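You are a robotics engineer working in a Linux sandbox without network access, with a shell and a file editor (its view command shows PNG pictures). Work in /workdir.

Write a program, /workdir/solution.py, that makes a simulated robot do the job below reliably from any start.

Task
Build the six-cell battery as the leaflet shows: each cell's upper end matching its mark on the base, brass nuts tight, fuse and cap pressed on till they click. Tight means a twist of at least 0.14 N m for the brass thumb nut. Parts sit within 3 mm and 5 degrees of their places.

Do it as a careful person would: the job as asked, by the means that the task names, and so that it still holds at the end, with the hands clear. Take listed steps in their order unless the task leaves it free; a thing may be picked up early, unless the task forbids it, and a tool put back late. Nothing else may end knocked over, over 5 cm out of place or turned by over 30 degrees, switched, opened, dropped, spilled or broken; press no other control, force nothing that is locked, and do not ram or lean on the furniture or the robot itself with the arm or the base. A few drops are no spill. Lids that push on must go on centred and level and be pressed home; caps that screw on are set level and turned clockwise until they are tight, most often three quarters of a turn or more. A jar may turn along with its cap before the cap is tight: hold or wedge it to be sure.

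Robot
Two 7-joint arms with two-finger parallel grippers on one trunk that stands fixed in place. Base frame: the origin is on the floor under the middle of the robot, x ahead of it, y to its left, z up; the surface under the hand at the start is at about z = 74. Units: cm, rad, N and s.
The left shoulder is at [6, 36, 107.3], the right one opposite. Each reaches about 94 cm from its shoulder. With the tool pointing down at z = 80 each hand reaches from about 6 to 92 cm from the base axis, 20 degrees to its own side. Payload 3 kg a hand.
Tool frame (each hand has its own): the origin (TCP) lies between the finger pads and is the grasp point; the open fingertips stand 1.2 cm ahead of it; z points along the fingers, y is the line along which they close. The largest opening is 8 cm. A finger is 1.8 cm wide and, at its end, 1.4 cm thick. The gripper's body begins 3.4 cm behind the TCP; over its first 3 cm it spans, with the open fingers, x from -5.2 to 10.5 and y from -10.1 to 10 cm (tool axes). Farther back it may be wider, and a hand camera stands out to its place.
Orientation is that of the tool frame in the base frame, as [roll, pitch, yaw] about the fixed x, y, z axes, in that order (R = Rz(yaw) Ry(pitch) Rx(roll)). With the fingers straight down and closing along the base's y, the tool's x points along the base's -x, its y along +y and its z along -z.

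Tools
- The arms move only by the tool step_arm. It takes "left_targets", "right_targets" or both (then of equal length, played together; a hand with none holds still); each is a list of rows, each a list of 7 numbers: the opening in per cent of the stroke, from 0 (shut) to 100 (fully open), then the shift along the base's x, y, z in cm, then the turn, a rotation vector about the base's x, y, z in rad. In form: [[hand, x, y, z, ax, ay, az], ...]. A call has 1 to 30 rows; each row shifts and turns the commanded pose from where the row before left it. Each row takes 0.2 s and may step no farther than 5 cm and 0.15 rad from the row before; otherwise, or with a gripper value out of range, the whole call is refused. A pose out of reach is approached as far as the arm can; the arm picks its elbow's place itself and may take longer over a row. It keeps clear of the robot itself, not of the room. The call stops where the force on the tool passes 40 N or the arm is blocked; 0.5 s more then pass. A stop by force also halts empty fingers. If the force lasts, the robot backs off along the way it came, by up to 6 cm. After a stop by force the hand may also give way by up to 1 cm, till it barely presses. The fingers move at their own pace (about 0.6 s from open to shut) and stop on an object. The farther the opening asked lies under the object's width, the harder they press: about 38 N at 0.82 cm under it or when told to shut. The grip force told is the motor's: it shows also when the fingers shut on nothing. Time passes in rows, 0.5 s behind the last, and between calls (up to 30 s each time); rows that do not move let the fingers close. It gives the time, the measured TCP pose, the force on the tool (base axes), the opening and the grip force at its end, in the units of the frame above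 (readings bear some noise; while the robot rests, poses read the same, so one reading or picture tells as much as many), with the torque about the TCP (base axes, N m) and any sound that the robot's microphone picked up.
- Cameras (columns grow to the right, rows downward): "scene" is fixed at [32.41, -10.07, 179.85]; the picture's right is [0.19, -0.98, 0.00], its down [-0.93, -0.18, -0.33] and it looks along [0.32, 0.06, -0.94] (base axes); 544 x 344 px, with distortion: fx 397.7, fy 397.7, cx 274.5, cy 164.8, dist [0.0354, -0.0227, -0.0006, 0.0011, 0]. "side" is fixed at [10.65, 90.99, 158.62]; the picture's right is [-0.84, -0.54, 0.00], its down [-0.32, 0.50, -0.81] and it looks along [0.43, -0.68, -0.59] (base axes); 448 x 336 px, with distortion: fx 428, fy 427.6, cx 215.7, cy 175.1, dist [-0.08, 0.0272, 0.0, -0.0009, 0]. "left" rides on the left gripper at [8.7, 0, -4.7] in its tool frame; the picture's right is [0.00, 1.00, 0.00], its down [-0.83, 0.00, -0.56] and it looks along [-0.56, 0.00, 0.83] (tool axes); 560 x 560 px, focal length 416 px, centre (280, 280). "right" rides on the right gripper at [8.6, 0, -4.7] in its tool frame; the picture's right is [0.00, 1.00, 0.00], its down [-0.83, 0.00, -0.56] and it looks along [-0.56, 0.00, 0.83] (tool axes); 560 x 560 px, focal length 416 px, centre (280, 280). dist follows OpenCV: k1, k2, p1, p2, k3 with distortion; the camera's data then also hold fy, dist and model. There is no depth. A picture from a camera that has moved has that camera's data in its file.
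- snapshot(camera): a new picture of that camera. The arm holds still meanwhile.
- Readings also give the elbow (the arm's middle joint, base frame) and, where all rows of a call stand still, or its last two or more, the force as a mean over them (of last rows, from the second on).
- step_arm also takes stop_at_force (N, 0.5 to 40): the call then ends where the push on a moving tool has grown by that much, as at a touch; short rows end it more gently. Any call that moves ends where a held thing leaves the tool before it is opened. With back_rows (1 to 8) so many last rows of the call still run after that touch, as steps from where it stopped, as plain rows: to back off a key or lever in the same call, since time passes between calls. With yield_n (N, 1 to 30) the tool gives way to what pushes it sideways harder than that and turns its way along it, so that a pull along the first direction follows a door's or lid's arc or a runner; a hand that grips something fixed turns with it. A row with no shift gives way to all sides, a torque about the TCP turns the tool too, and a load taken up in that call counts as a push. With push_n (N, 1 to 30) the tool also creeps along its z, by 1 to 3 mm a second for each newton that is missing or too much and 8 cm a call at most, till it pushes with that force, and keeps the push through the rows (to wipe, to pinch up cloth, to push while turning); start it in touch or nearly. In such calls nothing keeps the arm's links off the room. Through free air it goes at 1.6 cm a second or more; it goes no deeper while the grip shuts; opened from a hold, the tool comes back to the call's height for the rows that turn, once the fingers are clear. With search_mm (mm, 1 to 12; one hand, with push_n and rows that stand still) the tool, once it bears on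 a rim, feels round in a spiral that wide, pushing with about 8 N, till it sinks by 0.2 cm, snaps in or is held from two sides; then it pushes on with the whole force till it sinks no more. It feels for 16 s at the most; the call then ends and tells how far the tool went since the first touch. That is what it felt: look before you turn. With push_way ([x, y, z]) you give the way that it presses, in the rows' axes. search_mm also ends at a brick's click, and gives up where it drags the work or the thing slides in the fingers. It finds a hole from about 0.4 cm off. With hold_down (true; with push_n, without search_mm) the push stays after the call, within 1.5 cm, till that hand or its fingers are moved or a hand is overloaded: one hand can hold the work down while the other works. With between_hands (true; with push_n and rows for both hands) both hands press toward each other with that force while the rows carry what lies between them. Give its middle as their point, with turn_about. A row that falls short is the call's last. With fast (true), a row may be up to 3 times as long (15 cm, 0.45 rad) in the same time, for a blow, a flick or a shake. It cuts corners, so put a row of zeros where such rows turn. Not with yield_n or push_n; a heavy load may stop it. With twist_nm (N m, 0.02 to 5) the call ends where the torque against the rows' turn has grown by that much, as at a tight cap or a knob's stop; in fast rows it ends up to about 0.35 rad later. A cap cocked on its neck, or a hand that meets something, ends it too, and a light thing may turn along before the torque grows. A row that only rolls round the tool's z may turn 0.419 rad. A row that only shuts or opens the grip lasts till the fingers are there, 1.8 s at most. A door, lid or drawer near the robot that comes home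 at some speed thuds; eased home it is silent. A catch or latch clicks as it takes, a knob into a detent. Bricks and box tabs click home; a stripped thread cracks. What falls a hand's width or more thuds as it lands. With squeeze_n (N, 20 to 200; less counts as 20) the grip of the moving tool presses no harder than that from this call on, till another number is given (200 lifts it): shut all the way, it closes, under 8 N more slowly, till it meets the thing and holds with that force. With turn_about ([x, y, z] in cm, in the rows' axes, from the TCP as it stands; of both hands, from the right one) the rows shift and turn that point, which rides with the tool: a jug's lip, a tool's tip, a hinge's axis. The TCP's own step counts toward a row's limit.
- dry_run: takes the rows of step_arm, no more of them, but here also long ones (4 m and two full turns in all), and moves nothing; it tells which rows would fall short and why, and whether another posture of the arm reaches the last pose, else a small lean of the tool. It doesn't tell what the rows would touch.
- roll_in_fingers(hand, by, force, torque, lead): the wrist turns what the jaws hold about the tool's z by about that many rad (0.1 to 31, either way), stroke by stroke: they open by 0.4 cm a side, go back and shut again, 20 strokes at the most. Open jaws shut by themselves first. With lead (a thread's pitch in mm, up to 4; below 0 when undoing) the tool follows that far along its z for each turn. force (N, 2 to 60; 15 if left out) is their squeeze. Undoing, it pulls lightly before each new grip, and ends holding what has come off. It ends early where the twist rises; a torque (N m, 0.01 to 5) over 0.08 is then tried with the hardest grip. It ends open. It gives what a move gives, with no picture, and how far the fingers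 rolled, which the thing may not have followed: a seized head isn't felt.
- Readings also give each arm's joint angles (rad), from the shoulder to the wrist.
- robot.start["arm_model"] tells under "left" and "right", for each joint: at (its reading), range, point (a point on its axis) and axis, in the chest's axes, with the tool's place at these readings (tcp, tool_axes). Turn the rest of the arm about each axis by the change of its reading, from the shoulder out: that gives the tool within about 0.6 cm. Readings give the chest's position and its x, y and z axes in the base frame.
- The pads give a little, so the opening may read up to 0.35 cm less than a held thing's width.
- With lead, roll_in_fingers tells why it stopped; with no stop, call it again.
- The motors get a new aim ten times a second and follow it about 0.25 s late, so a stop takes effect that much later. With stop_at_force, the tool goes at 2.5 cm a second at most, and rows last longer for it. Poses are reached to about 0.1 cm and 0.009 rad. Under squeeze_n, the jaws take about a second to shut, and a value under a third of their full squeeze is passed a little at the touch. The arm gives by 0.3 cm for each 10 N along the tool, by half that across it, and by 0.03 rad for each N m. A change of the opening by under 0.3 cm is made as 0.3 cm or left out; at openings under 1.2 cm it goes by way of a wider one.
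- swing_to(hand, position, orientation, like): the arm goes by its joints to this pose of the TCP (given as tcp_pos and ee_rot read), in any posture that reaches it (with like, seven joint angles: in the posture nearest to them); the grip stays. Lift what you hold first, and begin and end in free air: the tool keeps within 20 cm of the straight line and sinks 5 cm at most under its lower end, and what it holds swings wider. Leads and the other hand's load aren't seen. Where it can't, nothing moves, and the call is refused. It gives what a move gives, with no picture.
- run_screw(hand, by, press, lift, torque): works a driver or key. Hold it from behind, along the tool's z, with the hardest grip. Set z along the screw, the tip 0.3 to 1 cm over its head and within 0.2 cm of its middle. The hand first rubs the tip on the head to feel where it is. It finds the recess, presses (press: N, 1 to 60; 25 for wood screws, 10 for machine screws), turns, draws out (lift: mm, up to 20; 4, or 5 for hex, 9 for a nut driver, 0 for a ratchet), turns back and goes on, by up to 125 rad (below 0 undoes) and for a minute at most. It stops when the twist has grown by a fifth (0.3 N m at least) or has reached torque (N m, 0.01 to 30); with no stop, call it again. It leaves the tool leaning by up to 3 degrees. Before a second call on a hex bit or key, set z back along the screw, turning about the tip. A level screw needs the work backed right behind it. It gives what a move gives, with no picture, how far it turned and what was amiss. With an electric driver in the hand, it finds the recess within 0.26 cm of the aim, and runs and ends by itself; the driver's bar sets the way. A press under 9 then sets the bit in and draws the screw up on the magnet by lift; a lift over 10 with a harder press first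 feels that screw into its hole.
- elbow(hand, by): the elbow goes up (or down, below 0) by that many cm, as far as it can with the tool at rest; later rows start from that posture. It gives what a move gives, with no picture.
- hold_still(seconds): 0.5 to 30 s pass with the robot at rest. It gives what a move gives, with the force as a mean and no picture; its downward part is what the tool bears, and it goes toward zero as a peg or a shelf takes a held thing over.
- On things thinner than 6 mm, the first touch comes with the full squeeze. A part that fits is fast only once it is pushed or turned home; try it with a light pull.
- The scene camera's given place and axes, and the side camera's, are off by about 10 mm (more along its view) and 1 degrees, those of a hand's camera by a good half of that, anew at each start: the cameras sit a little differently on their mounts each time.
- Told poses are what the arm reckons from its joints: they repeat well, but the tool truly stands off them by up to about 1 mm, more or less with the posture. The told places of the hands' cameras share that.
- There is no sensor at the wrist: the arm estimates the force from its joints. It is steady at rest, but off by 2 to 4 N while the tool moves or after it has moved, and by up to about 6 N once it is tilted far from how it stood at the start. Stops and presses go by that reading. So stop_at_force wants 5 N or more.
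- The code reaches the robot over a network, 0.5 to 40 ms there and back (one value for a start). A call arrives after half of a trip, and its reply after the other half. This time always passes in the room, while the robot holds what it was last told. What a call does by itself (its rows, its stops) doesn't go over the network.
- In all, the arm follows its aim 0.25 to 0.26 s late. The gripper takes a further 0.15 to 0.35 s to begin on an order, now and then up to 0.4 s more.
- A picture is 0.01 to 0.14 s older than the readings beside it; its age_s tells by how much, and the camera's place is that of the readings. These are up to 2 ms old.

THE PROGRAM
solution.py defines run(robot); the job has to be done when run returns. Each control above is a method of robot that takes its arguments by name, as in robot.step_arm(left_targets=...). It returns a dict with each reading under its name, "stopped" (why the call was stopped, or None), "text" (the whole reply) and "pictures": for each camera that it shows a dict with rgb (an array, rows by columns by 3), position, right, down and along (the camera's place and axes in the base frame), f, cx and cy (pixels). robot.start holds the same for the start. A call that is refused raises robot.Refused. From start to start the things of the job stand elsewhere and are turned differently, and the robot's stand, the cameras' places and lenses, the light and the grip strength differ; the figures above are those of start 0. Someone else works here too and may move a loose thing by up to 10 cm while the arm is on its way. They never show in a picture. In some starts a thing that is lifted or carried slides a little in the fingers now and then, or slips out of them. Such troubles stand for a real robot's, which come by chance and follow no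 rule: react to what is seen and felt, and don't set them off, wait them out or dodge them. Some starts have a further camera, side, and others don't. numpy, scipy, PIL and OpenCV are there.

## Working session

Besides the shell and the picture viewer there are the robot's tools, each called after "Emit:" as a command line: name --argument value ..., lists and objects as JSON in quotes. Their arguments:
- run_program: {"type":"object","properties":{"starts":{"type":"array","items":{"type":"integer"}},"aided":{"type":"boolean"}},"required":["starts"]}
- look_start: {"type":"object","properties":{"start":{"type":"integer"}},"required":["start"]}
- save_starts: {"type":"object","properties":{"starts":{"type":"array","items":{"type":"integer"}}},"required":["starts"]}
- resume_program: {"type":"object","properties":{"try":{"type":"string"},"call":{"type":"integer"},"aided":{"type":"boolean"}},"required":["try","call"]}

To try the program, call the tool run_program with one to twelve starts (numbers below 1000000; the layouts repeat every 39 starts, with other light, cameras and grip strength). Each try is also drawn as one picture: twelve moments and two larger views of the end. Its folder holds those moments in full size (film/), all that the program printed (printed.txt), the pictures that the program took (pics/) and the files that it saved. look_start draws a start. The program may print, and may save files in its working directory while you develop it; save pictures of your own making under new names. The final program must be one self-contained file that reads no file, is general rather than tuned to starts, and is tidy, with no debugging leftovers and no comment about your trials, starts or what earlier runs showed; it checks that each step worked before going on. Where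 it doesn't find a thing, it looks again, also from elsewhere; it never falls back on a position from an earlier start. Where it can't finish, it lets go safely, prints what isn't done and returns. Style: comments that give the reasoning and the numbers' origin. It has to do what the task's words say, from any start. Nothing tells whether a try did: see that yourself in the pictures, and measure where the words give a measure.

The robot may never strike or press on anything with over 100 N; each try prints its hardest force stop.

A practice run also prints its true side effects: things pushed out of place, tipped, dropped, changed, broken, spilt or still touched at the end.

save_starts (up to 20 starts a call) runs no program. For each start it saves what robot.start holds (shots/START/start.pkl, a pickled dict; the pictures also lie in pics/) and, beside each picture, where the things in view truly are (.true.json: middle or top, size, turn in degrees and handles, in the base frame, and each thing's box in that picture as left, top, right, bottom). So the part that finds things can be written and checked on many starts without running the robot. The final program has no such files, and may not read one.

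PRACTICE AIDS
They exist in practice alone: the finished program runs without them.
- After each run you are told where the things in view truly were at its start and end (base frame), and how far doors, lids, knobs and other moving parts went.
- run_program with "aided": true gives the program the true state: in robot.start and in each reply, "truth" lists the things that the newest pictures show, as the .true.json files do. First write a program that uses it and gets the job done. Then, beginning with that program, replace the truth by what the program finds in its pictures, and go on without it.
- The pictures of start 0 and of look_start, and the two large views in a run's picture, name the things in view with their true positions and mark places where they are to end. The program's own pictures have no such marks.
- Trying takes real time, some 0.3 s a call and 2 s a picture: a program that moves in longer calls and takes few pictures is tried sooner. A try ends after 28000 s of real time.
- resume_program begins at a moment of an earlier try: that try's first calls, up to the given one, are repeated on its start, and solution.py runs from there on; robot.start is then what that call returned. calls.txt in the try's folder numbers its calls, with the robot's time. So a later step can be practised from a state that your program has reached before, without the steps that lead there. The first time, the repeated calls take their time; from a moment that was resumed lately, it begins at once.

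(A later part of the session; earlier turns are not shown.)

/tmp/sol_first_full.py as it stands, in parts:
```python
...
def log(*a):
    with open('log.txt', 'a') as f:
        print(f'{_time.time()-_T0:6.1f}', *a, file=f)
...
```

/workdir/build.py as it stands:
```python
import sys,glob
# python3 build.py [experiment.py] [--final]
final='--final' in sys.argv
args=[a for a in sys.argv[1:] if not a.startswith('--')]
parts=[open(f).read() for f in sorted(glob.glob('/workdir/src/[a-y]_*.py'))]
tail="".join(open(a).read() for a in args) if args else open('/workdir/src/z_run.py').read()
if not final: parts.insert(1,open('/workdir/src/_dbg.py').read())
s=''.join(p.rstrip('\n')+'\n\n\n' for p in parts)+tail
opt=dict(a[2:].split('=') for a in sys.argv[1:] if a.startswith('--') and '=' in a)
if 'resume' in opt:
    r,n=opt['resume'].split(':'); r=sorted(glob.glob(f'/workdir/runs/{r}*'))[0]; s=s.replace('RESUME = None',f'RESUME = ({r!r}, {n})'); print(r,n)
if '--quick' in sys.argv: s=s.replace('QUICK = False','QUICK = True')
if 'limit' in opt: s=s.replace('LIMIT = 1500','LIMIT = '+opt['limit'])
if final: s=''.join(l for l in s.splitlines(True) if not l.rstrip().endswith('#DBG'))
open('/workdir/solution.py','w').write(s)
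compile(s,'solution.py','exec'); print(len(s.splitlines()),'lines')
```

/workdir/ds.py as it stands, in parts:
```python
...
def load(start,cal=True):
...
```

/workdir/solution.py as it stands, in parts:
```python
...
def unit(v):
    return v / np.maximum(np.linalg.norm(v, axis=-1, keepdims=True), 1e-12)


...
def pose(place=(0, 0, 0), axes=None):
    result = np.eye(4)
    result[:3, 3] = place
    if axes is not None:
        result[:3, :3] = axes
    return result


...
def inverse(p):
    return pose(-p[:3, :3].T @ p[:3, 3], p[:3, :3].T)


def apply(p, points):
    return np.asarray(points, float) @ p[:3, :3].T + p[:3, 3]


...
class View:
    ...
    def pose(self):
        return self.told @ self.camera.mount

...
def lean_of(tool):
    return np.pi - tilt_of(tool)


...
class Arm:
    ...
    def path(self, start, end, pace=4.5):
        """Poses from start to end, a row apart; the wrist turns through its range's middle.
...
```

View /workdir/pics/a.png

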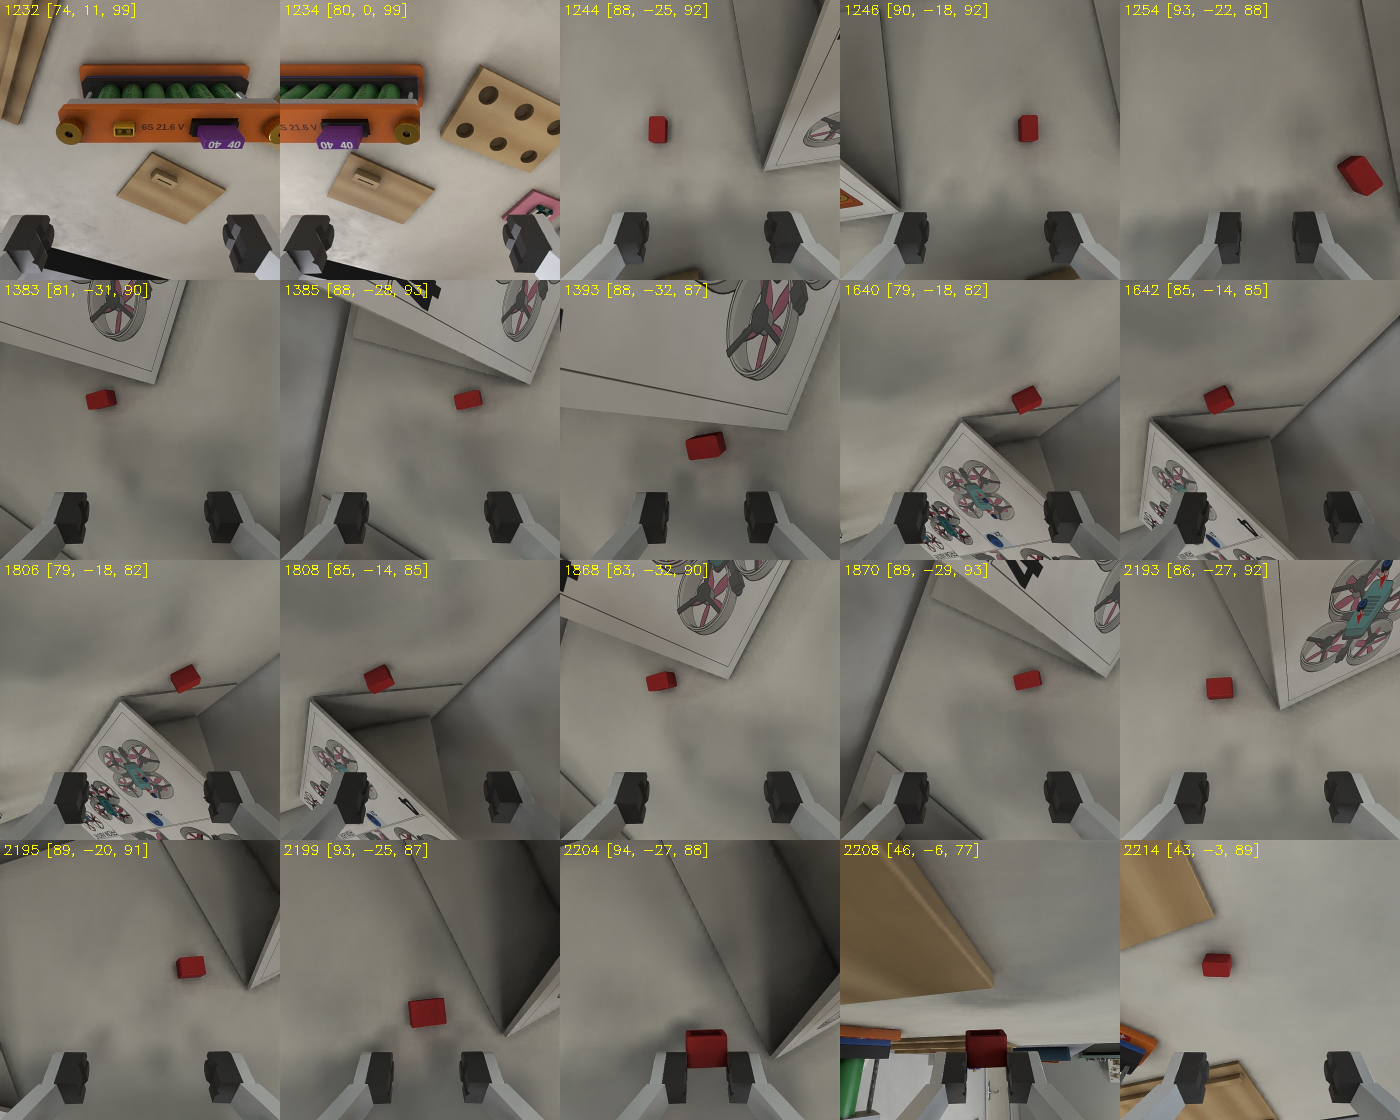

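```bash
cd /workdir && python3 - <<'E'
import json,glob,numpy as np
t=json.load(open(glob.glob('shots/6/pics/*scene.true.json')[0]))
t=t if isinstance(t,list) else t.get('things',t)
print([(x['name'],x.get('size')) for x in t if 'cell' not in x['name'] or 'rack' in x['name']])
import sys; sys.path.insert(0,'.')
import solution as S
from scipy.spatial.transform import Rotation
for n in (1244,1246,1254,1383,1385,1393,1640,1642,1868,2193,2199,2204):
    j=json.load(open(glob.glob(f'runs/048_start201/pics/{n}_*.json')[0]))
    told=S.pose(j['position'],Rotation.from_matrix(np.column_stack([j[k] for k in('right','down','along')])).as_matrix())
    tool=told@S.inverse(S.CAMERA)
    sh=np.array([6,-36,107.3]); along=tool[:3,2]; out=S.unit((tool[:3,3]-sh)*(1,1,0))
    w=tool[:3,3]-20.7*along-8.8*S.unit(out-along*(out@along))
    h=S.apply(tool,S.HAND); 
    print(n,tool[:3,3].round(1),'lean',round(S.lean_of(tool)/S.DEG),'wrist',w.round(1),'lowest hand',h[h[:,2].argmin()].round(1))
E
```

```text
[('battery base', [19.2, 5.2, 10.8]), ('link strip', [18.0, 2.8, 0.6]), ('contact board', [18.0, 2.8, 2.0]), ('battery cover', [18.4, 3.2, 1.0]), ('brass thumb nut', [2.0, 2.0, 1.2]), ('brass thumb nut', [2.0, 2.0, 1.2]), ('purple fuse', [2.9, 0.9, 3.2]), ('red socket cap', [2.2, 1.4, 1.6])]
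1244 [ 85.2 -24.9  83. ] lean 41 wrist [ 65.1 -25.2  93.1] lowest hand [ 79.1 -22.5  82.3]
1246 [ 86.3 -17.1  82.8] lean 41 wrist [ 66.4 -18.2  93.2] lowest hand [ 80.3 -14.6  82.1]
1254 [ 89.7 -21.6  78.4] lean 39 wrist [ 70.1 -22.3  89.4] lowest hand [ 83.2 -22.3  78. ]
1383 [ 82.9 -24.9  82.4] lean 37 wrist [ 65.4 -20.3  95.8] lowest hand [ 72.3 -24.6  80.3]
1385 [ 89.9 -22.6  85.5] lean 37 wrist [ 72.5 -18.   98.9] lowest hand [ 79.3 -22.3  83.3]
1393 [ 89.3 -26.1  79.1] lean 35 wrist [ 72.1 -21.3  92.7] lowest hand [ 78.7 -25.8  77.2]
1640 [ 83.6 -26.2  82.3] lean 37 wrist [ 65.3 -23.   94.9] lowest hand [ 73.2 -27.8  80.2]
1642 [ 90.1 -22.7  85.3] lean 37 wrist [ 71.8 -19.8  98.1] lowest hand [ 79.6 -24.3  83.2]
1868 [ 83.5 -26.2  82.4] lean 37 wrist [ 65.  -23.   94.9] lowest hand [ 73.1 -27.7  80.2]
2193 [ 83.2 -26.4  82.3] lean 47 wrist [ 63.3 -22.6  92.1] lowest hand [ 78.2 -22.3  80.9]
2199 [ 88.9 -24.9  78.1] lean 40 wrist [ 70.6 -20.4  90.3] lowest hand [ 83.9 -20.7  77.4]
2204 [ 90.4 -26.   79.4] lean 40 wrist [ 72.1 -21.4  91.5] lowest hand [ 85.4 -21.8  78.8]
```

```bash
cd /workdir && python3 build.py --limit=9000
```

```text
2536 lines
```

Emit:
run_program --starts '[201,212,213,214,215,216,217,218,219,220,221,222]' --aided true

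```text
start 201: the program ran to its end; ended at 1381 s after 1180 calls; force stops 0; side effects: none; picture: runs/049_start201/film.png
truly, at the start (base frame, cm): battery base middle [72.1, 3.2, 79.4], turned -118.0 degrees; link strip middle [62.3, 27.2, 75.7], turned -91.0 degrees; black cell holder middle [69.2, 24.0, 75.8], turned -89.0 degrees; grey cell holder middle [46.4, 26.0, 74.6], turned -79.0 degrees; contact board middle [80.3, 26.8, 76.4], turned -91.0 degrees; battery cover middle [53.1, 8.3, 74.5], turned -31.0 degrees; lithium cell middle [62.4, -0.8, 77.5], turned 93.0 degrees; lithium cell middle [71.6, -16.8, 78.1], turned -84.0 degrees; lithium cell middle [81.8, -0.9, 77.5], turned 67.0 degrees; lithium cell middle [76.3, -11.2, 78.1], turned -84.0 degrees; lithium cell middle [87.8, -17.1, 77.5], turned -163.0 degrees; lithium cell middle [72.1, -22.0, 78.1], turned -84.0 degrees; brass thumb nut middle [58.1, -22.9, 74.6], turned -147.0 degrees; brass thumb nut middle [85.1, -27.0, 74.6], turned -143.0 degrees; purple fuse middle [46.8, -12.5, 74.8], turned 39.0 degrees; red socket cap middle [92.1, -21.8, 74.8], turned -8.0 degrees
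truly, at the end (base frame, cm): battery base middle [67.9, 4.4, 79.4], turned -61.0 degrees; link strip middle [67.9, 4.4, 75.3], turned -61.0 degrees; black cell holder middle [67.9, 4.4, 76.2], turned -61.0 degrees; grey cell holder middle [67.9, 4.4, 82.2], turned -61.0 degrees; contact board middle [67.9, 4.4, 83.8], turned -61.0 degrees; battery cover middle [67.9, 4.4, 83.5], turned -61.0 degrees; lithium cell middle [65.0, 9.6, 79.1], turned 109.0 degrees; lithium cell middle [66.1, 7.5, 79.1], turned -27.0 degrees; lithium cell middle [67.3, 5.5, 79.1], turned 40.0 degrees; lithium cell middle [68.5, 3.4, 79.1], turned -27.0 degrees; lithium cell middle [69.7, 1.3, 79.1], turned -71.0 degrees; lithium cell middle [70.8, -0.8, 79.1], turned -27.0 degrees; brass thumb nut middle [71.9, -2.8, 84.6], turned -42.0 degrees; brass thumb nut middle [63.9, 11.6, 84.6], turned 108.0 degrees; purple fuse middle [69.5, 1.6, 84.9], turned 119.0 degrees; red socket cap middle [65.9, 7.9, 84.9], turned -61.0 degrees
The battery is built.

start 212: the program ran to its end; ended at 1325 s after 1094 calls; force stops 0; side effects: none; picture: runs/049_start212/film.png
truly, at the start (base frame, cm): battery base middle [71.4, 16.3, 79.4], turned 89.0 degrees; link strip middle [53.1, 38.9, 74.3], turned 84.0 degrees; black cell holder middle [80.2, 37.2, 76.0], turned -90.0 degrees; grey cell holder middle [46.7, 22.8, 74.6], turned -19.0 degrees; contact board middle [86.2, 37.2, 76.4], turned -90.0 degrees; battery cover middle [74.2, 37.2, 75.9], turned -90.0 degrees; lithium cell middle [85.4, 21.7, 77.5], turned -129.0 degrees; lithium cell middle [82.0, -6.8, 78.1], turned -93.0 degrees; lithium cell middle [63.9, 19.0, 77.5], turned -4.0 degrees; lithium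 cell middle [87.4, -1.9, 78.1], turned -93.0 degrees; lithium cell middle [83.9, -20.7, 77.5], turned -65.0 degrees; lithium cell middle [81.7, -12.0, 78.1], turned -93.0 degrees; brass thumb nut middle [80.0, 17.9, 74.6], turned -82.0 degrees; brass thumb nut middle [53.3, 8.8, 74.6], turned 63.0 degrees; purple fuse middle [45.3, -3.0, 74.4], turned 105.0 degrees; red socket cap middle [58.3, 13.0, 74.8], turned -143.0 degrees
truly, at the end (base frame, cm): battery base middle [55.5, -8.1, 79.4], turned 84.0 degrees; link strip middle [55.5, -8.2, 75.3], turned -96.0 degrees; black cell holder middle [55.5, -8.1, 76.2], turned -96.0 degrees; grey cell holder middle [55.5, -8.1, 82.2], turned -96.0 degrees; contact board middle [55.5, -8.1, 83.8], turned 84.0 degrees; battery cover middle [55.6, -8.1, 83.5], turned 84.0 degrees; lithium cell middle [55.9, -4.6, 79.1], turned 163.0 degrees; lithium cell middle [55.6, -7.0, 79.1], turned -174.0 degrees; lithium cell middle [54.9, -14.1, 79.1], turned -40.0 degrees; lithium cell middle [56.2, -2.2, 79.1], turned -54.0 degrees; lithium cell middle [55.4, -9.3, 79.1], turned -40.0 degrees; lithium cell middle [55.1, -11.7, 79.1], turned -67.0 degrees; brass thumb nut middle [54.6, -16.3, 84.6], turned -69.0 degrees; brass thumb nut middle [56.4, 0.0, 84.6], turned -159.0 degrees; purple fuse middle [55.9, -5.0, 84.9], turned 84.0 degrees; red socket cap middle [55.1, -12.1, 84.9], turned -96.0 degrees
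The battery is built.

start 213: the program ran to its end; ended at 1462 s after 1194 calls; force stops 0; side effects: none; picture: runs/049_start213/film.png
truly, at the start (base frame, cm): battery base middle [61.1, -3.3, 79.4], turned -29.0 degrees; link strip middle [63.3, 22.3, 75.7], turned -89.0 degrees; black cell holder middle [75.3, 22.5, 76.0], turned -89.0 degrees; grey cell holder middle [46.8, 14.2, 74.9], turned 164.0 degrees; contact board middle [81.7, 9.2, 75.9], turned 93.0 degrees; battery cover middle [69.3, 22.4, 75.9], turned -89.0 degrees; lithium cell middle [76.5, 5.9, 77.5], turned -109.0 degrees; lithium cell middle [74.7, -22.7, 78.1], turned -95.0 degrees; lithium cell middle [80.8, -2.8, 77.5], turned -31.0 degrees; lithium cell middle [80.3, -18.0, 78.1], turned -95.0 degrees; lithium cell middle [76.7, -34.6, 77.5], turned 61.0 degrees; lithium cell middle [74.2, -27.9, 78.1], turned -95.0 degrees; brass thumb nut middle [75.6, -6.0, 74.6], turned 138.0 degrees; brass thumb nut middle [63.5, -28.1, 74.7], turned -120.0 degrees; purple fuse middle [49.6, -13.9, 74.4], turned 119.0 degrees; red socket cap middle [55.3, 7.0, 74.8], turned 116.0 degrees
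truly, at the end (base frame, cm): battery base middle [60.6, -0.4, 79.4], turned -45.0 degrees; link strip middle [60.6, -0.3, 75.3], turned -45.0 degrees; black cell holder middle [60.6, -0.4, 76.2], turned -45.0 degrees; grey cell holder middle [60.6, -0.4, 82.2], turned 135.0 degrees; contact board middle [60.6, -0.4, 83.8], turned -45.0 degrees; battery cover middle [60.6, -0.4, 83.5], turned -45.0 degrees; lithium cell middle [56.3, 3.9, 79.1], turned -78.0 degrees; lithium cell middle [58.0, 2.2, 79.1], turned -20.0 degrees; lithium cell middle [63.1, -2.9, 79.1], turned 59.0 degrees; lithium cell middle [64.8, -4.7, 79.1], turned -20.0 degrees; lithium cell middle [59.7, 0.5, 79.1], turned 150.0 degrees; lithium cell middle [61.4, -1.2, 79.1], turned -6.0 degrees; brass thumb nut middle [66.3, -6.2, 84.6], turned -51.0 degrees; brass thumb nut middle [54.8, 5.5, 84.6], turned -118.0 degrees; purple fuse middle [62.8, -2.7, 84.9], turned 135.0 degrees; red socket cap middle [57.8, 2.5, 84.9], turned 136.0 degrees
Looking again, as the nut is not where it was.
The battery is built.

start 214: the program ran to its end; ended at 1220 s after 1054 calls; force stops 0; side effects: none; picture: runs/049_start214/film.png
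truly, at the start (base frame, cm): battery base middle [53.7, -0.5, 79.4], turned -22.0 degrees; link strip middle [58.9, 21.2, 75.7], turned -86.0 degrees; black cell holder middle [70.8, 22.0, 76.0], turned -86.0 degrees; grey cell holder middle [52.9, 20.8, 76.0], turned -86.0 degrees; contact board middle [43.2, 21.5, 75.0], turned 86.0 degrees; battery cover middle [64.9, 21.6, 75.9], turned -86.0 degrees; lithium cell middle [79.2, -22.0, 77.5], turned -28.0 degrees; lithium cell middle [67.9, -20.5, 78.1], turned -90.0 degrees; lithium cell middle [69.5, -5.0, 77.5], turned -83.0 degrees; lithium cell middle [73.1, -15.3, 78.1], turned -90.0 degrees; lithium cell middle [47.5, -33.2, 77.5], turned 34.0 degrees; lithium cell middle [67.9, -25.7, 78.1], turned -90.0 degrees; brass thumb nut middle [75.2, 1.8, 74.6], turned 114.0 degrees; brass thumb nut middle [39.1, -19.3, 74.6], turned 28.0 degrees; purple fuse middle [67.9, 1.4, 74.4], turned 179.0 degrees; red socket cap middle [67.7, -31.5, 74.8], turned -131.0 degrees
truly, at the end (base frame, cm): battery base middle [55.4, 0.2, 79.4], turned -32.0 degrees; link strip middle [55.4, 0.3, 75.3], turned -32.0 degrees; black cell holder middle [55.4, 0.2, 76.2], turned -32.0 degrees; grey cell holder middle [55.4, 0.2, 82.2], turned -32.0 degrees; contact board middle [55.4, 0.3, 83.8], turned -32.0 degrees; battery cover middle [55.4, 0.3, 83.5], turned -32.0 degrees; lithium cell middle [54.3, 0.9, 79.1], turned 61.0 degrees; lithium cell middle [56.4, -0.4, 79.1], turned 0.0 degrees; lithium cell middle [50.2, 3.4, 79.1], turned -54.0 degrees; lithium cell middle [60.5, -2.9, 79.1], turned 0.0 degrees; lithium cell middle [58.5, -1.7, 79.1], turned 139.0 degrees; lithium cell middle [52.3, 2.2, 79.1],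 turned 0.0 degrees; brass thumb nut middle [48.4, 4.5, 84.6], turned -173.0 degrees; brass thumb nut middle [62.4, -4.1, 84.6], turned 109.0 degrees; purple fuse middle [58.2, -1.4, 84.9], turned 148.0 degrees; red socket cap middle [52.0, 2.3, 84.9], turned -30.0 degrees
The battery is built.

start 215: the program ran to its end; ended at 1111 s after 938 calls; force stops 0; side effects: none; picture: runs/049_start215/film.png
truly, at the start (base frame, cm): battery base middle [68.5, 4.9, 79.4], turned -94.0 degrees; link strip middle [55.9, 26.2, 75.0], turned 43.0 degrees; black cell holder middle [68.8, 31.5, 75.9], turned 83.0 degrees; grey cell holder middle [52.7, 14.1, 74.6], turned -20.0 degrees; contact board middle [87.5, 27.3, 76.4], turned -86.0 degrees; battery cover middle [75.5, 26.5, 75.9], turned -86.0 degrees; lithium cell middle [54.1, 6.1, 77.5], turned -121.0 degrees; lithium cell middle [81.4, -14.0, 78.1], turned -89.0 degrees; lithium cell middle [58.6, -4.3, 77.5], turned -169.0 degrees; lithium cell middle [86.4, -8.7, 78.1], turned -89.0 degrees; lithium cell middle [82.1, -28.1, 77.5], turned -108.0 degrees; lithium cell middle [81.5, -19.2, 78.1], turned -89.0 degrees; brass thumb nut middle [81.2, 10.0, 74.6], turned 15.0 degrees; brass thumb nut middle [75.1, -19.3, 74.6], turned -9.0 degrees; purple fuse middle [54.5, -25.9, 74.4], turned 21.0 degrees; red socket cap middle [62.1, 7.3, 74.8], turned 169.0 degrees
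truly, at the end (base frame, cm): battery base middle [68.0, 4.7, 79.4], turned -95.0 degrees; link strip middle [68.1, 4.7, 75.3], turned 85.0 degrees; black cell holder middle [68.1, 4.8, 76.2], turned -95.0 degrees; grey cell holder middle [68.1, 4.7, 82.2], turned -95.0 degrees; contact board middle [68.1, 4.7, 83.8], turned -95.0 degrees; battery cover middle [68.1, 4.7, 83.5], turned -95.0 degrees; lithium cell middle [68.6, 10.7, 79.1], turned -139.0 degrees; lithium cell middle [68.0, 3.6, 79.1], turned -63.0 degrees; lithium cell middle [68.2, 5.9, 79.1], turned -144.0 degrees; lithium cell middle [67.6, -1.2, 79.1], turned 176.0 degrees; lithium cell middle [67.8, 1.2, 79.1], turned -67.0 degrees; lithium cell middle [68.4, 8.4, 79.1], turned -62.0 degrees; brass thumb nut middle [68.8, 12.9, 84.6], turned 177.0 degrees; brass thumb nut middle [67.3, -3.4, 84.6], turned 74.0 degrees; purple fuse middle [67.8, 1.5, 84.9], turned 85.0 degrees; red socket cap middle [68.4, 8.7, 84.9], turned 85.0 degrees
The battery is built.

start 216: the program ran to its end; ended at 1287 s after 1074 calls; force stops 0; side effects: none; picture: runs/049_start216/film.png
truly, at the start (base frame, cm): battery base middle [69.1, 3.5, 79.4], turned -28.0 degrees; link strip middle [58.2, 22.2, 75.7], turned -90.0 degrees; black cell holder middle [70.2, 22.2, 76.0], turned -90.0 degrees; grey cell holder middle [48.7, 8.3, 74.9], turned 89.0 degrees; contact board middle [76.2, 22.2, 76.4], turned -90.0 degrees; battery cover middle [64.2, 22.2, 75.9], turned -90.0 degrees; lithium cell middle [77.7, -12.6, 77.5], turned -135.0 degrees; lithium cell middle [66.5, -18.0, 78.1], turned -89.0 degrees; lithium cell middle [57.3, -7.8, 77.5], turned -153.0 degrees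; lithium cell middle [71.5, -12.7, 78.1], turned -89.0 degrees; lithium cell middle [39.0, -5.7, 77.5], turned 74.0 degrees; lithium cell middle [66.6, -23.2, 78.1], turned -89.0 degrees; brass thumb nut middle [50.9, -3.8, 74.6], turned -106.0 degrees; brass thumb nut middle [42.8, 4.5, 74.6], turned -160.0 degrees; purple fuse middle [44.3, -9.1, 74.4], turned -122.0 degrees; red socket cap middle [66.1, -31.8, 74.8], turned -150.0 degrees
truly, at the end (base frame, cm): battery base middle [63.5, 3.0, 79.4], turned -46.0 degrees; link strip middle [63.5, 3.0, 75.3], turned -46.0 degrees; black cell holder middle [63.4, 3.0, 76.2], turned -46.0 degrees; grey cell holder middle [63.4, 3.0, 82.2], turned 134.0 degrees; contact board middle [63.4, 3.0, 83.8], turned -46.0 degrees; battery cover middle [63.4, 3.0, 83.5], turned -46.0 degrees; lithium cell middle [65.9, 0.4, 79.1], turned -31.0 degrees; lithium cell middle [64.2, 2.1, 79.1], turned -14.0 degrees; lithium cell middle [62.6, 3.8, 79.1], turned -109.0 degrees; lithium cell middle [60.9, 5.6, 79.1], turned -15.0 degrees; lithium cell middle [59.3, 7.3, 79.1], turned 119.0 degrees; lithium cell middle [67.6, -1.3, 79.1], turned -13.0 degrees; brass thumb nut middle [69.2, -2.9, 84.6], turned 49.0 degrees; brass thumb nut middle [57.8, 8.8, 84.6], turned -145.0 degrees; purple fuse middle [65.7, 0.6, 84.9], turned 134.0 degrees; red socket cap middle [60.7, 5.9, 84.9], turned 134.0 degrees
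Looking again, as the cap is no longer where it was.
The battery is built.

start 217: the program ran to its end; ended at 1905 s after 1582 calls; force stops 0; side effects: none; picture: runs/049_start217/film.png
truly, at the start (base frame, cm): battery base middle [64.5, 4.9, 79.4], turned -172.0 degrees; link strip middle [56.2, 25.8, 75.7], turned -95.0 degrees; black cell holder middle [70.3, 27.0, 76.0], turned -92.0 degrees; grey cell holder middle [37.8, 18.0, 74.6], turned -31.0 degrees; contact board middle [78.0, 31.5, 76.3], turned -93.0 degrees; battery cover middle [64.3, 27.2, 75.9], turned -92.0 degrees; lithium cell middle [70.7, -28.7, 77.5], turned -180.0 degrees; lithium cell middle [68.6, -14.8, 78.1], turned -88.0 degrees; lithium cell middle [81.3, -18.9, 77.5], turned -143.0 degrees; lithium cell middle [73.6, -9.4, 78.1], turned -88.0 degrees; lithium cell middle [77.5, 10.8, 77.5], turned -1.0 degrees; lithium cell middle [68.7, -20.0, 78.1], turned -88.0 degrees; brass thumb nut middle [64.8, -2.4, 74.6], turned 64.0 degrees; brass thumb nut middle [48.7, 5.5, 74.6], turned 94.0 degrees; purple fuse middle [42.5, -22.7, 74.4], turned 5.0 degrees; red socket cap middle [50.0, 11.7, 74.8], turned -110.0 degrees
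truly, at the end (base frame, cm): battery base middle [59.6, 5.3, 79.4], turned -154.0 degrees; link strip middle [59.5, 5.3, 75.3], turned -154.0 degrees; black cell holder middle [59.6, 5.3, 76.2], turned -154.0 degrees; grey cell holder middle [59.6, 5.3, 82.2], turned -154.0 degrees; contact board middle [59.6, 5.3, 83.8], turned -154.0 degrees; battery cover middle [59.6, 5.3, 83.5], turned -154.0 degrees; lithium cell middle [65.0, 8.0, 79.1], turned 162.0 degrees; lithium cell middle [62.9, 6.9, 79.1], turned -122.0 degrees; lithium cell middle [56.4, 3.7, 79.1], turned -176.0 degrees; lithium cell middle [58.6, 4.8, 79.1], turned -122.0 degrees; lithium cell middle [60.7, 5.8, 79.1], turned -124.0 degrees; lithium cell middle [54.3, 2.6, 79.1], turned -122.0 degrees; brass thumb nut middle [52.2, 1.7, 84.6], turned 81.0 degrees; brass thumb nut middle [66.9, 8.9, 84.6], turned 169.0 degrees; purple fuse middle [56.8, 3.9, 85.0], turned 26.0 degrees; red socket cap middle [63.2, 7.1, 84.9], turned -154.0 degrees
Looking again, as the nut slipped out of the fingers.
Looking again, as the nut is not where it seemed to be.
Looking again, as the nut is not where it seemed to be.
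Looking again, as the nut is not where it seemed to be.
Looking again, as the nut is not where it seemed to be.
Looking again, as the nut slipped out of the fingers.
Looking again, as the nut is no longer where it was.
Looking again, as the battery is no longer where it was.
The battery is built.

start 218: the program ran to its end; ended at 1365 s after 1178 calls; force stops 0; side effects: none; picture: runs/049_start218/film.png
truly, at the start (base frame, cm): battery base middle [52.7, 11.5, 79.4], turned 164.0 degrees; link strip middle [58.2, 32.2, 75.7], turned -90.0 degrees; black cell holder middle [70.2, 32.2, 76.0], turned -90.0 degrees; grey cell holder middle [51.6, 38.6, 76.0], turned 91.0 degrees; contact board middle [76.2, 32.2, 76.4], turned -90.0 degrees; battery cover middle [64.2, 32.2, 75.9], turned -90.0 degrees; lithium cell middle [44.4, -9.6, 77.5], turned 53.0 degrees; lithium cell middle [66.7, -6.5, 78.1], turned -88.0 degrees; lithium cell middle [66.7, 17.0, 77.5], turned -85.0 degrees; lithium cell middle [71.8, -1.1, 78.1], turned -88.0 degrees; lithium cell middle [75.5, 17.6, 77.5], turned -108.0 degrees; lithium cell middle [66.9, -11.7, 78.1], turned -88.0 degrees; brass thumb nut middle [79.4, -21.4, 74.6], turned 29.0 degrees; brass thumb nut middle [74.4, 8.9, 74.6], turned -145.0 degrees; purple fuse middle [49.6, -15.1, 74.9], turned -27.0 degrees; red socket cap middle [53.2, -20.4, 74.8], turned -172.0 degrees
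truly, at the end (base frame, cm): battery base middle [52.1, 12.9, 79.4], turned 164.0 degrees; link strip middle [52.1, 13.0, 75.3], turned -16.0 degrees; black cell holder middle [52.1, 12.9, 76.2], turned -16.0 degrees; grey cell holder middle [52.2, 12.9, 82.2], turned 164.0 degrees; contact board middle [52.2, 12.9, 83.8], turned 164.0 degrees; battery cover middle [52.2, 12.9, 83.5], turned 164.0 degrees; lithium cell middle [57.9, 11.3, 79.1], turned 127.0 degrees; lithium cell middle [55.6, 11.9, 79.1], turned -28.0 degrees; lithium cell middle [48.7, 13.9, 79.1], turned -20.0 degrees; lithium cell middle [51.0, 13.2, 79.1], turned -28.0 degrees; lithium cell middle [53.3, 12.6, 79.1], turned -79.0 degrees; lithium cell middle [46.4, 14.6, 79.1], turned 18.0 degrees; brass thumb nut middle [60.0, 10.7, 84.6], turned 124.0 degrees; brass thumb nut middle [44.2, 15.2, 84.6], turned -130.0 degrees; purple fuse middle [49.1, 13.8, 84.9], turned 164.0 degrees; red socket cap middle [56.0, 11.8, 85.1], turned 164.0 degrees
Looking again, as the plus cell slipped out of the fingers.
Looking again, as a nut did not come down on the cover.
The battery is built.

start 219: the program ran to its end; ended at 1351 s after 1115 calls; force stops 0; side effects: none; picture: runs/049_start219/film.png
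truly, at the start (base frame, cm): battery base middle [69.8, 3.8, 79.4], turned 172.0 degrees; link strip middle [63.2, 32.2, 75.7], turned -90.0 degrees; black cell holder middle [72.3, 32.2, 76.0], turned 62.0 degrees; grey cell holder middle [44.4, 28.6, 74.6], turned -102.0 degrees; contact board middle [81.2, 32.2, 76.4], turned -90.0 degrees; battery cover middle [44.2, 11.4, 74.5], turned -9.0 degrees; lithium cell middle [72.3, 15.8, 77.5], turned -47.0 degrees; lithium cell middle [74.8, -14.9, 78.1], turned -87.0 degrees; lithium cell middle [88.4, -16.2, 77.5], turned -3.0 degrees; lithium cell middle [79.8, -9.4, 78.1], turned -87.0 degrees; lithium cell middle [67.7, -15.8, 77.5], turned -14.0 degrees; lithium cell middle [75.1, -20.1, 78.1], turned -87.0 degrees; brass thumb nut middle [56.8, 12.9, 74.6], turned 4.0 degrees; brass thumb nut middle [56.1, -2.8, 74.9], turned 85.0 degrees; purple fuse middle [63.2, 13.4, 74.4], turned -131.0 degrees; red socket cap middle [56.0, 3.8, 74.8], turned 88.0 degrees
truly, at the end (base frame, cm): battery base middle [69.0, -0.5, 79.4], turned -102.0 degrees; link strip middle [69.0, -0.4, 75.3], turned -103.0 degrees; black cell holder middle [69.0, -0.4, 76.2], turned 77.0 degrees; grey cell holder middle [69.0, -0.4, 82.2], turned -103.0 degrees; contact board middle [69.0, -0.5, 83.8], turned -103.0 degrees; battery cover middle [69.0, -0.5, 83.5], turned -103.0 degrees; lithium cell middle [69.3, 0.8, 79.1], turned -90.0 degrees; lithium cell middle [68.8, -1.6, 79.1], turned -85.0 degrees; lithium cell middle [68.2, -3.9, 79.1], turned -106.0 degrees; lithium cell middle [67.7, -6.3, 79.1], turned -70.0 degrees; lithium cell middle [70.3, 5.5, 79.1], turned 3.0 degrees; lithium cell middle [69.8, 3.1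, 79.1], turned -69.0 degrees; brass thumb nut middle [67.2, -8.5, 84.6], turned 70.0 degrees; brass thumb nut middle [70.7, 7.5, 84.6], turned -155.0 degrees; purple fuse middle [68.3, -3.6, 84.9], turned 77.0 degrees; red socket cap middle [69.8, 3.4, 84.9], turned 77.0 degrees
Looking again, as the nut is no longer where it was.
The battery is built.

start 220: the program ran to its end; ended at 1323 s after 1149 calls; force stops 0; side effects: none; picture: runs/049_start220/film.png
truly, at the start (base frame, cm): battery base middle [66.1, 0.5, 79.4], turned -88.0 degrees; link strip middle [57.3, 22.8, 75.7], turned -90.0 degrees; black cell holder middle [69.3, 22.9, 76.0], turned -90.0 degrees; grey cell holder middle [46.2, 28.9, 75.0], turned 58.0 degrees; contact board middle [75.3, 22.9, 76.4], turned -90.0 degrees; battery cover middle [41.8, 1.5, 74.5], turned -27.0 degrees; lithium cell middle [72.2, -33.2, 77.5], turned 73.0 degrees; lithium cell middle [68.9, -20.1, 78.1], turned -85.0 degrees; lithium cell middle [72.7, 6.9, 77.5], turned -123.0 degrees; lithium cell middle [73.6, -14.5, 78.1], turned -85.0 degrees; lithium cell middle [73.0, -5.6, 77.5], turned 97.0 degrees; lithium cell middle [69.4, -25.3, 78.1], turned -85.0 degrees; brass thumb nut middle [48.4, -31.0, 74.6], turned -169.0 degrees; brass thumb nut middle [57.6, -2.3, 74.6], turned -34.0 degrees; purple fuse middle [41.0, -8.0, 74.4], turned 16.0 degrees; red socket cap middle [83.4, -20.8, 74.8], turned 123.0 degrees
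truly, at the end (base frame, cm): battery base middle [64.2, 1.3, 79.4], turned -104.0 degrees; link strip middle [64.1, 1.3, 75.3], turned -104.0 degrees; black cell holder middle [64.2, 1.4, 76.2], turned -104.0 degrees; grey cell holder middle [64.2, 1.4, 82.2], turned 76.0 degrees; contact board middle [64.2, 1.4, 83.8], turned -104.0 degrees; battery cover middle [64.2, 1.4, 83.5], turned -104.0 degrees; lithium cell middle [65.6, 7.3, 79.1], turned 105.0 degrees; lithium cell middle [65.0, 4.9, 79.1], turned -70.0 degrees; lithium cell middle [63.3, -2.1, 79.1], turned -168.0 degrees; lithium cell middle [62.8, -4.4, 79.1], turned -83.0 degrees; lithium cell middle [64.5, 2.6, 79.1], turned 112.0 degrees; lithium cell middle [63.9, 0.3, 79.1], turned -69.0 degrees; brass thumb nut middle [62.2, -6.6, 84.6], turned 19.0 degrees; brass thumb nut middle [66.1, 9.3, 84.6], turned 47.0 degrees; purple fuse middle [63.4, -1.7, 84.9], turned 76.0 degrees; red socket cap middle [65.1, 5.3, 84.9], turned -104.0 degrees
Looking again, as the minus cell slipped out of the fingers.
Looking again, as the contact board slipped out of the fingers.
The battery is built.

start 221: the program ran to its end; ended at 1220 s after 1008 calls; force stops 0; side effects: none; picture: runs/049_start221/film.png
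truly, at the start (base frame, cm): battery base middle [39.3, -7.4, 79.4], turned -71.0 degrees; link strip middle [58.2, 22.2, 75.7], turned -90.0 degrees; black cell holder middle [66.0, 1.1, 74.6], turned -82.0 degrees; grey cell holder middle [49.2, 26.7, 74.9], turned 90.0 degrees; contact board middle [79.2, 27.2, 75.6], turned -93.0 degrees; battery cover middle [64.2, 22.2, 75.9], turned -90.0 degrees; lithium cell middle [48.2, -15.2, 77.5], turned -124.0 degrees; lithium cell middle [68.8, -20.5, 78.1], turned -95.0 degrees; lithium cell middle [76.2, -7.1, 77.5], turned 47.0 degrees; lithium cell middle [74.4, -15.7, 78.1], turned -95.0 degrees; lithium cell middle [56.3, -0.8, 77.5], turned 92.0 degrees; lithium cell middle [68.4, -25.7, 78.1], turned -95.0 degrees; brass thumb nut middle [71.7, -4.1, 74.6], turned -97.0 degrees; brass thumb nut middle [49.8, 9.8, 74.6], turned 6.0 degrees; purple fuse middle [67.7, -35.6, 74.4], turned 145.0 degrees; red socket cap middle [74.5, 2.3, 74.8], turned 54.0 degrees
truly, at the end (base frame, cm): battery base middle [39.2, -7.7, 79.4], turned -79.0 degrees; link strip middle [39.2, -7.7, 75.3], turned -79.0 degrees; black cell holder middle [39.2, -7.7, 76.2], turned -79.0 degrees; grey cell holder middle [39.2, -7.7, 82.2], turned 101.0 degrees; contact board middle [39.2, -7.7, 83.8], turned -79.0 degrees; battery cover middle [39.2, -7.7, 83.5], turned -79.0 degrees; lithium cell middle [39.9, -11.3, 79.1], turned -68.0 degrees; lithium cell middle [40.3, -13.6, 79.1], turned -53.0 degrees; lithium cell middle [38.9, -6.5, 79.1], turned 88.0 degrees; lithium cell middle [38.5, -4.2, 79.1], turned -53.0 degrees; lithium cell middle [38.0, -1.8, 79.1], turned 117.0 degrees; lithium cell middle [39.4, -8.9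, 79.1], turned -53.0 degrees; brass thumb nut middle [37.7, 0.4, 84.6], turned -62.0 degrees; brass thumb nut middle [40.7, -15.7, 84.6], turned 135.0 degrees; purple fuse middle [39.8, -10.9, 84.9], turned 101.0 degrees; red socket cap middle [38.4, -3.7, 84.9], turned -79.0 degrees
The battery is built.

start 222: the program ran to its end; ended at 1121 s after 959 calls; force stops 0; side effects: none; picture: runs/049_start222/film.png
truly, at the start (base frame, cm): battery base middle [65.4, -0.8, 79.4], turned -68.0 degrees; link strip middle [53.7, -1.4, 74.3], turned 89.0 degrees; black cell holder middle [78.1, 29.8, 75.7], turned -173.0 degrees; grey cell holder middle [47.2, 19.7, 75.5], turned -55.0 degrees; contact board middle [75.0, 14.6, 76.4], turned 92.0 degrees; battery cover middle [63.1, 22.8, 75.9], turned -90.0 degrees; lithium cell middle [48.3, -13.0, 77.5], turned -114.0 degrees; lithium cell middle [67.9, -20.5, 78.1], turned -90.0 degrees; lithium cell middle [78.6, -21.0, 77.5], turned -91.0 degrees; lithium cell middle [73.1, -15.3, 78.1], turned -90.0 degrees; lithium cell middle [76.6, -6.3, 77.5], turned -107.0 degrees; lithium cell middle [67.9, -25.7, 78.1], turned -90.0 degrees; brass thumb nut middle [75.8, -1.4, 74.6], turned -139.0 degrees; brass thumb nut middle [62.1, -18.4, 75.2], turned 114.0 degrees; purple fuse middle [42.4, 7.4, 74.4], turned 93.0 degrees; red socket cap middle [40.0, -14.0, 74.8], turned 119.0 degrees
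truly, at the end (base frame, cm): battery base middle [65.3, -0.5, 79.4], turned -73.0 degrees; link strip middle [65.4, -0.6, 75.3], turned 107.0 degrees; black cell holder middle [65.4, -0.5, 76.2], turned 107.0 degrees; grey cell holder middle [65.4, -0.5, 82.2], turned -73.0 degrees; contact board middle [65.4, -0.5, 83.8], turned -73.0 degrees; battery cover middle [65.4, -0.5, 83.5], turned -73.0 degrees; lithium cell middle [65.0, 0.7, 79.1], turned -97.0 degrees; lithium cell middle [65.7, -1.6, 79.1], turned -42.0 degrees; lithium cell middle [66.4, -3.9, 79.1], turned -43.0 degrees; lithium cell middle [67.2, -6.2, 79.1], turned -41.0 degrees; lithium cell middle [63.6, 5.3, 79.1], turned -75.0 degrees; lithium cell middle [64.3, 3.0, 79.1], turned -42.0 degrees; brass thumb nut middle [67.7, -8.4, 84.6], turned 10.0 degrees; brass thumb nut middle [63.0, 7.3, 84.6], turned -95.0 degrees; purple fuse middle [66.3, -3.6, 84.9], turned 107.0 degrees; red socket cap middle [64.2, 3.4, 84.9], turned 106.0 degrees
The battery is built.
```

```bash
cd /workdir && cat > tmp/chk.py <<'E'
# checks the last TRUTH line of aided runs
import glob,re,sys,numpy as np
for d in sorted(glob.glob('/workdir/runs/'+sys.argv[1]+'*')):
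    l=[l for l in open(d+'/log.txt') if ' TRUTH' in l][-1]
    T=[(n.strip(),np.array(eval(p)),int(y),t) for n,p,y,t in re.findall(r'([a-z][a-z ]*)\[([^\]]*)\]y(-?\d+)t(\w+)',l)]
    b=[t for t in T if t[0]=='base'][0]; a=np.radians(b[2]); R=np.array([[np.cos(a),np.sin(a),0],[-np.sin(a),np.cos(a),0],[0,0,1]])
    rel=lambda t:R@(t[1]-b[1]*(1,1,0))
    cells=''.join('+' if int(t[3])<5 else '-' if int(t[3])>175 else '?' for t in sorted([t for t in T if t[0]=='cell'],key=lambda t:rel(t)[0]))
    want={'link strip':(0,75.3),'black cell holder':(0,76.2),'grey cell holder':(0,82.2),'contact board':(0,83.8),'cover':(0,83.5),'fuse':(3.2,84.9),'socket cap':(-4,84.9)}
    worst=max((np.linalg.norm(rel(t)-(want[t[0]][0],0,want[t[0]][1])),t[0]) for t in T if t[0] in want)
    print(d.split('start')[-1],cells,len(T),'worst',round(worst[0],2),worst[1],'nuts',[t[1][2].item() for t in T if t[0]=='nut'],'tilts',{t[3] for t in T if t[0]!='cell'},'yaw',[(t[2]-b[2]+180)%360-180 for t in T if t[0] in('contact board','cover')])
E
python3 tmp/chk.py 049; python3 tmp/chk.py 047; ./sm 049
```

```text
201 +-+-+- 16 worst 0.0 link strip nuts [84.6, 84.6] tilts {'0'} yaw [0, 0]
212 +-+-+- 16 worst 0.1 cover nuts [84.6, 84.6] tilts {'0'} yaw [0, 0]
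213 +-+-+- 16 worst 0.1 link strip nuts [84.6, 84.6] tilts {'0'} yaw [0, 0]
214 +-+-+- 16 worst 0.1 link strip nuts [84.6, 84.6] tilts {'0'} yaw [0, 0]
215 +-+-+- 16 worst 0.14 black cell holder nuts [84.6, 84.6] tilts {'0'} yaw [0, 0]
216 +-+-+- 16 worst 0.1 grey cell holder nuts [84.6, 84.6] tilts {'0'} yaw [0, 0]
217 +-+-+- 16 worst 0.1 link strip nuts [84.6, 84.6] tilts {'0'} yaw [0, 0]
218 +-+-+- 16 worst 0.1 grey cell holder nuts [84.6, 84.6] tilts {'0'} yaw [0, 0]
219 +-+-+- 16 worst 0.1 link strip nuts [84.6, 84.6] tilts {'0'} yaw [-1, -1]
220 +-+-+- 16 worst 0.1 link strip nuts [84.6, 84.6] tilts {'0'} yaw [0, 0]
221 +-+-+- 16 worst 0.0 link strip nuts [84.6, 84.6] tilts {'0'} yaw [0, 0]
222 +-+-+- 16 worst 0.14 link strip nuts [84.6, 84.6] tilts {'0'} yaw [0, 0]
122 +-+-+- 16 worst 0.1 grey cell holder nuts [84.6, 84.6] tilts {'0'} yaw [0, 0]
127 +-+-+- 16 worst 0.1 link strip nuts [84.6, 84.6] tilts {'0'} yaw [0, 0]
144 +-+-+- 16 worst 0.1 link strip nuts [84.6, 84.6] tilts {'0'} yaw [0, 0]
146 +-+-+- 16 worst 0.1 grey cell holder nuts [84.6, 84.6] tilts {'0'} yaw [0, 0]
149 +-+-+- 16 worst 0.14 black cell holder nuts [84.6, 84.6] tilts {'0'} yaw [0, 0]
150 +-+-+- 16 worst 0.1 grey cell holder nuts [84.6, 84.6] tilts {'0'} yaw [0, 0]
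151 +-+-+- 16 worst 0.1 grey cell holder nuts [84.6, 84.6] tilts {'0'} yaw [0, 0]
153 +-+-+- 16 worst 0.1 grey cell holder nuts [84.6, 84.6] tilts {'0'} yaw [0, 0]
156 +-+-+- 16 worst 0.0 link strip nuts [84.6, 84.6] tilts {'0'} yaw [0, 0]
157 +-+-+- 16 worst 0.1 contact board nuts [84.6, 84.6] tilts {'0'} yaw [0, 0]
158 +-+-+- 16 worst 0.1 link strip nuts [84.6, 84.6] tilts {'0'} yaw [0, 0]
159 +-+-+- 16 worst 0.0 link strip nuts [84.6, 84.6] tilts {'0'} yaw [0, 0]
201 1653.0 vba li bl pl mi pl vpl pl mi pl vpl pl mi gr co co nu10.46 vnu nu10.48 vfu fu10.89 P20 P28* vca ca10.63 ca'10.69 ca'10.35 P20*
212 1608.2 vba li bl pl mi pl mi pl vmi mi gr co co nu10.5 nu10.54 vfu fu11.08 P20* ca10.4 P20*
213 1805.4 li bl pl mi pl mi pl mi gr co co vnu nu10.55 vnu nu10.53 [nut is not where it was] fu10.92 P20 P28* vca ca10.32 P20*
214 1539.5 li bl pl mi pl mi pl mi gr co co nu10.56 nu10.55 vfu fu11.12 fu'11.17 fu'11.1 vfu fu11.08 P20* ca10.78 ca'10.84 ca'10.35 P20*
215 1359.0 li bl pl mi pl mi pl mi gr co co nu10.53 vnu nu10.54 fu10.95 P20* ca10.32 P20*
216 1564.6 vba li bl pl mi pl mi pl mi gr co co nu10.53 nu10.52 fu11.04 P20* [cap is no longer where it was] ca10.33 P20*
217 1908.3 vba li bl pl mi pl mi pl mi gr co co nu10.54 [nut slipped out of fingers] vnu [nut is not where it seemed to be] [nut is not where it seemed to be] [nut is not where it seemed to be] [nut is not where it seemed to be] [nut slipped out of fingers] [nut is no longer where it was] nu10.52 [battery is no longer where it was] fu10.98 P20* ca10.3 P20*
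218 1614.9 li bl pl mi pl mi [plus cell slipped out of fingers] pl mi gr co co nu10.54 nu10.52 [a nut did not come down on cover] vfu vfu fu10.64 P20* ca10.74 ca'10.8 ca'10.39 P20*
219 1596.6 vba li bl pl mi pl mi pl mi gr gr' gr' co co nu10.51 vnu [nut is no longer where it was] nu10.57 fu10.77 P20* ca10.36 P20*
220 1578.2 li bl pl [minus cell slipped out of fingers] mi pl pl' pl' mi pl mi gr co [contact board slipped out of finge] co co nu10.55 nu10.55 fu10.73 P20* ca10.67 ca'10.33 P20*
221 1493.8 li bl pl mi pl mi pl mi gr vco co co nu10.55 nu10.59 vfu fu11.02 P20* ca10.39 P20*
222 1504.3 vpl vnu li bl pl mi pl mi pl mi gr co co nu10.5 nu10.58 fu10.89 P20* ca10.46 P20*
```

```bash
cd /workdir && ./ls_ 049_start213 200 | grep -B14 -A3 TROUBLE | grep -v STATE | cut -c1-200; echo ======; ./ls_ 049_start218 200 | grep -B12 -A3 "TROUBLE a nut" | grep -v STATE| cut -c1-200; ./ls_ 049_start218 200 | tail -14 | cut -c1-160
```

```text
1362.6 LOCATE 2 0.6 0.6 [61.754 -2.934 74.168] [ 0.039 -0.103  0.009 -0.008 -0.004  0.003]
1362.9 SEEN nut 0.39 [ 8.028  0.029 10.088  8.628  0.029 10.105]
1364.4 NUT 0.47 [8.137 0.012 9.953]
1378.7 STROKE 4.91 True -1.37 16.0
1380.3 NUT 0.87 [8.078 0.119 9.956]
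1396.9 STROKE 4.91 True -1.37 15.2
1399.1 NUT 0.86 [7.995 0.194 9.944]
1407.2 STROKE 0.7 True 0.7 28.2
1409.1 NUT 0.86 [7.89  0.003 9.957]
1409.5 TRUTH base[61.9, -2.6, 79.4]y-41t0 nut[68.0, -8.0, 84.6]y-46t0 nut[55.7, 2.8, 84.6]y-89t0
1432.0 STROKE 5.03 False 1.48 22.5
1433.7 NUT 0.16 [ 7.953 -0.086  9.941]
1443.5 STROKE 0.7 True 0.7 20.8
1448.1 NUT 0.0 [ 7.953 -0.086  9.983]
1448.1 TROUBLE the nut is not where it was 
1448.5 TRUTH base[61.0, -0.7, 79.4]y-37t0 link strip[61.0, -0.6, 75.3]y-38t0 black cell holder[61.0, -0.7, 76.2]y-38t0 grey cell holder[61.0, -0.6, 82.2]y142t0 contact board[61.0, -0.6, 83.8]y-38t0 co
1457.8 SWING REFUSED
======
1255.5 NUT 0.9 [9.01  0.329 9.851]
1255.9 TRUTH base[52.0, 12.1, 79.4]y169t0 nut[60.0, 10.5, 84.6]y169t0 nut[43.9, 13.8, 84.6]y-98t0
1268.1 STROKE 5.03 True -1.25 19.4
1269.8 NUT 0.9 [9.149 0.151 9.878]
1277.8 STROKE 0.7 False 0.34 35.3
1279.9 NUT 0.87 [9.143 0.304 9.817]
1280.4 TRUTH base[51.8, 12.1, 79.4]y168t0 nut[59.8, 10.4, 84.6]y169t0 nut[43.8, 13.8, 84.6]y-115t0
1286.7 STROKE 0.7 False 0.46 35.3
1288.8 NUT 0.87 [9.176 0.357 9.839]
1289.4 TRUTH base[51.8, 12.1, 79.4]y168t0 nut[59.8, 10.4, 84.6]y169t0 nut[43.8, 13.8, 84.6]y-123t0
1292.1 LOCATE 2 0.57 0.57 [52.564 12.007 74.062] [ 0.095 -0.333 -0.114  0.002  0.014  0.07 ]
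1292.3 SEEN nut 0.16 [ 8.046 -0.092 10.587  8.646 -0.092 10.562]
1292.3 TROUBLE a nut did not come down on the cover 
1292.8 TRUTH base[51.8, 12.1, 79.4]y168t0 link strip[51.8, 12.1, 75.3]y-12t0 black cell holder[51.8, 12.1, 76.2]y-12t0 grey cell holder[51.8, 12.1, 82.2]y168t0 contact board[51.8, 12.1, 83.8]y168t0 co
1316.0 SURVEYED
1595.0 HELD cap 1.47 0 [ 0.004  0.    -0.     0.    -0.    -0.002]
1596.1 HELD cap 1.44 0 [0.    0.    0.    0.    0.    0.002]
1596.5 LOCATE 3 0.61 0.61 [52.127 12.994 74.   ] [-0.017 -0.008  0.     0.     0.     0.   ]
1599.2 AT [-4.309  0.032 11.279 -3.709  0.032 11.279]
1601.4 HELD cap 1.49 0 [-0.011  0.     0.     0.     0.     0.001]
1601.4 IN 10.39 False
1603.0 STATE 1162 14
1604.8 LOCATE 2 0.62 0.62 [52.104 12.997 74.   ] [ 0.023  0.003 -0.    -0.    -0.    -0.002]
1604.8 SEEN cap 0.97 [-4.324  0.08  10.348 -3.724  0.078 10.345]
1608.1 PRESSED 20 0.31 True
1613.1 LOCATE 2 0.62 0.62 [52.121 13.032 74.   ] [-0.006 -0.038  0.    -0.    -0.     0.001]
1613.2 SEEN cap 0.96 [-4.326  0.07  10.345 -3.726  0.072 10.342]
1613.6 TRUTH base[52.1, 12.9, 79.4]y164t0 red socket cap[56.0, 11.8, 85.1]y164t0
1614.9 TRUTH base[52.1, 12.9, 79.4]y164t0 link strip[52.1, 13.0, 75.3]y-16t0 black cell holder[52.1, 12.9, 76.2]y-16t0 grey cell holder[52.2, 12.9, 82.2]y164t0 
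```

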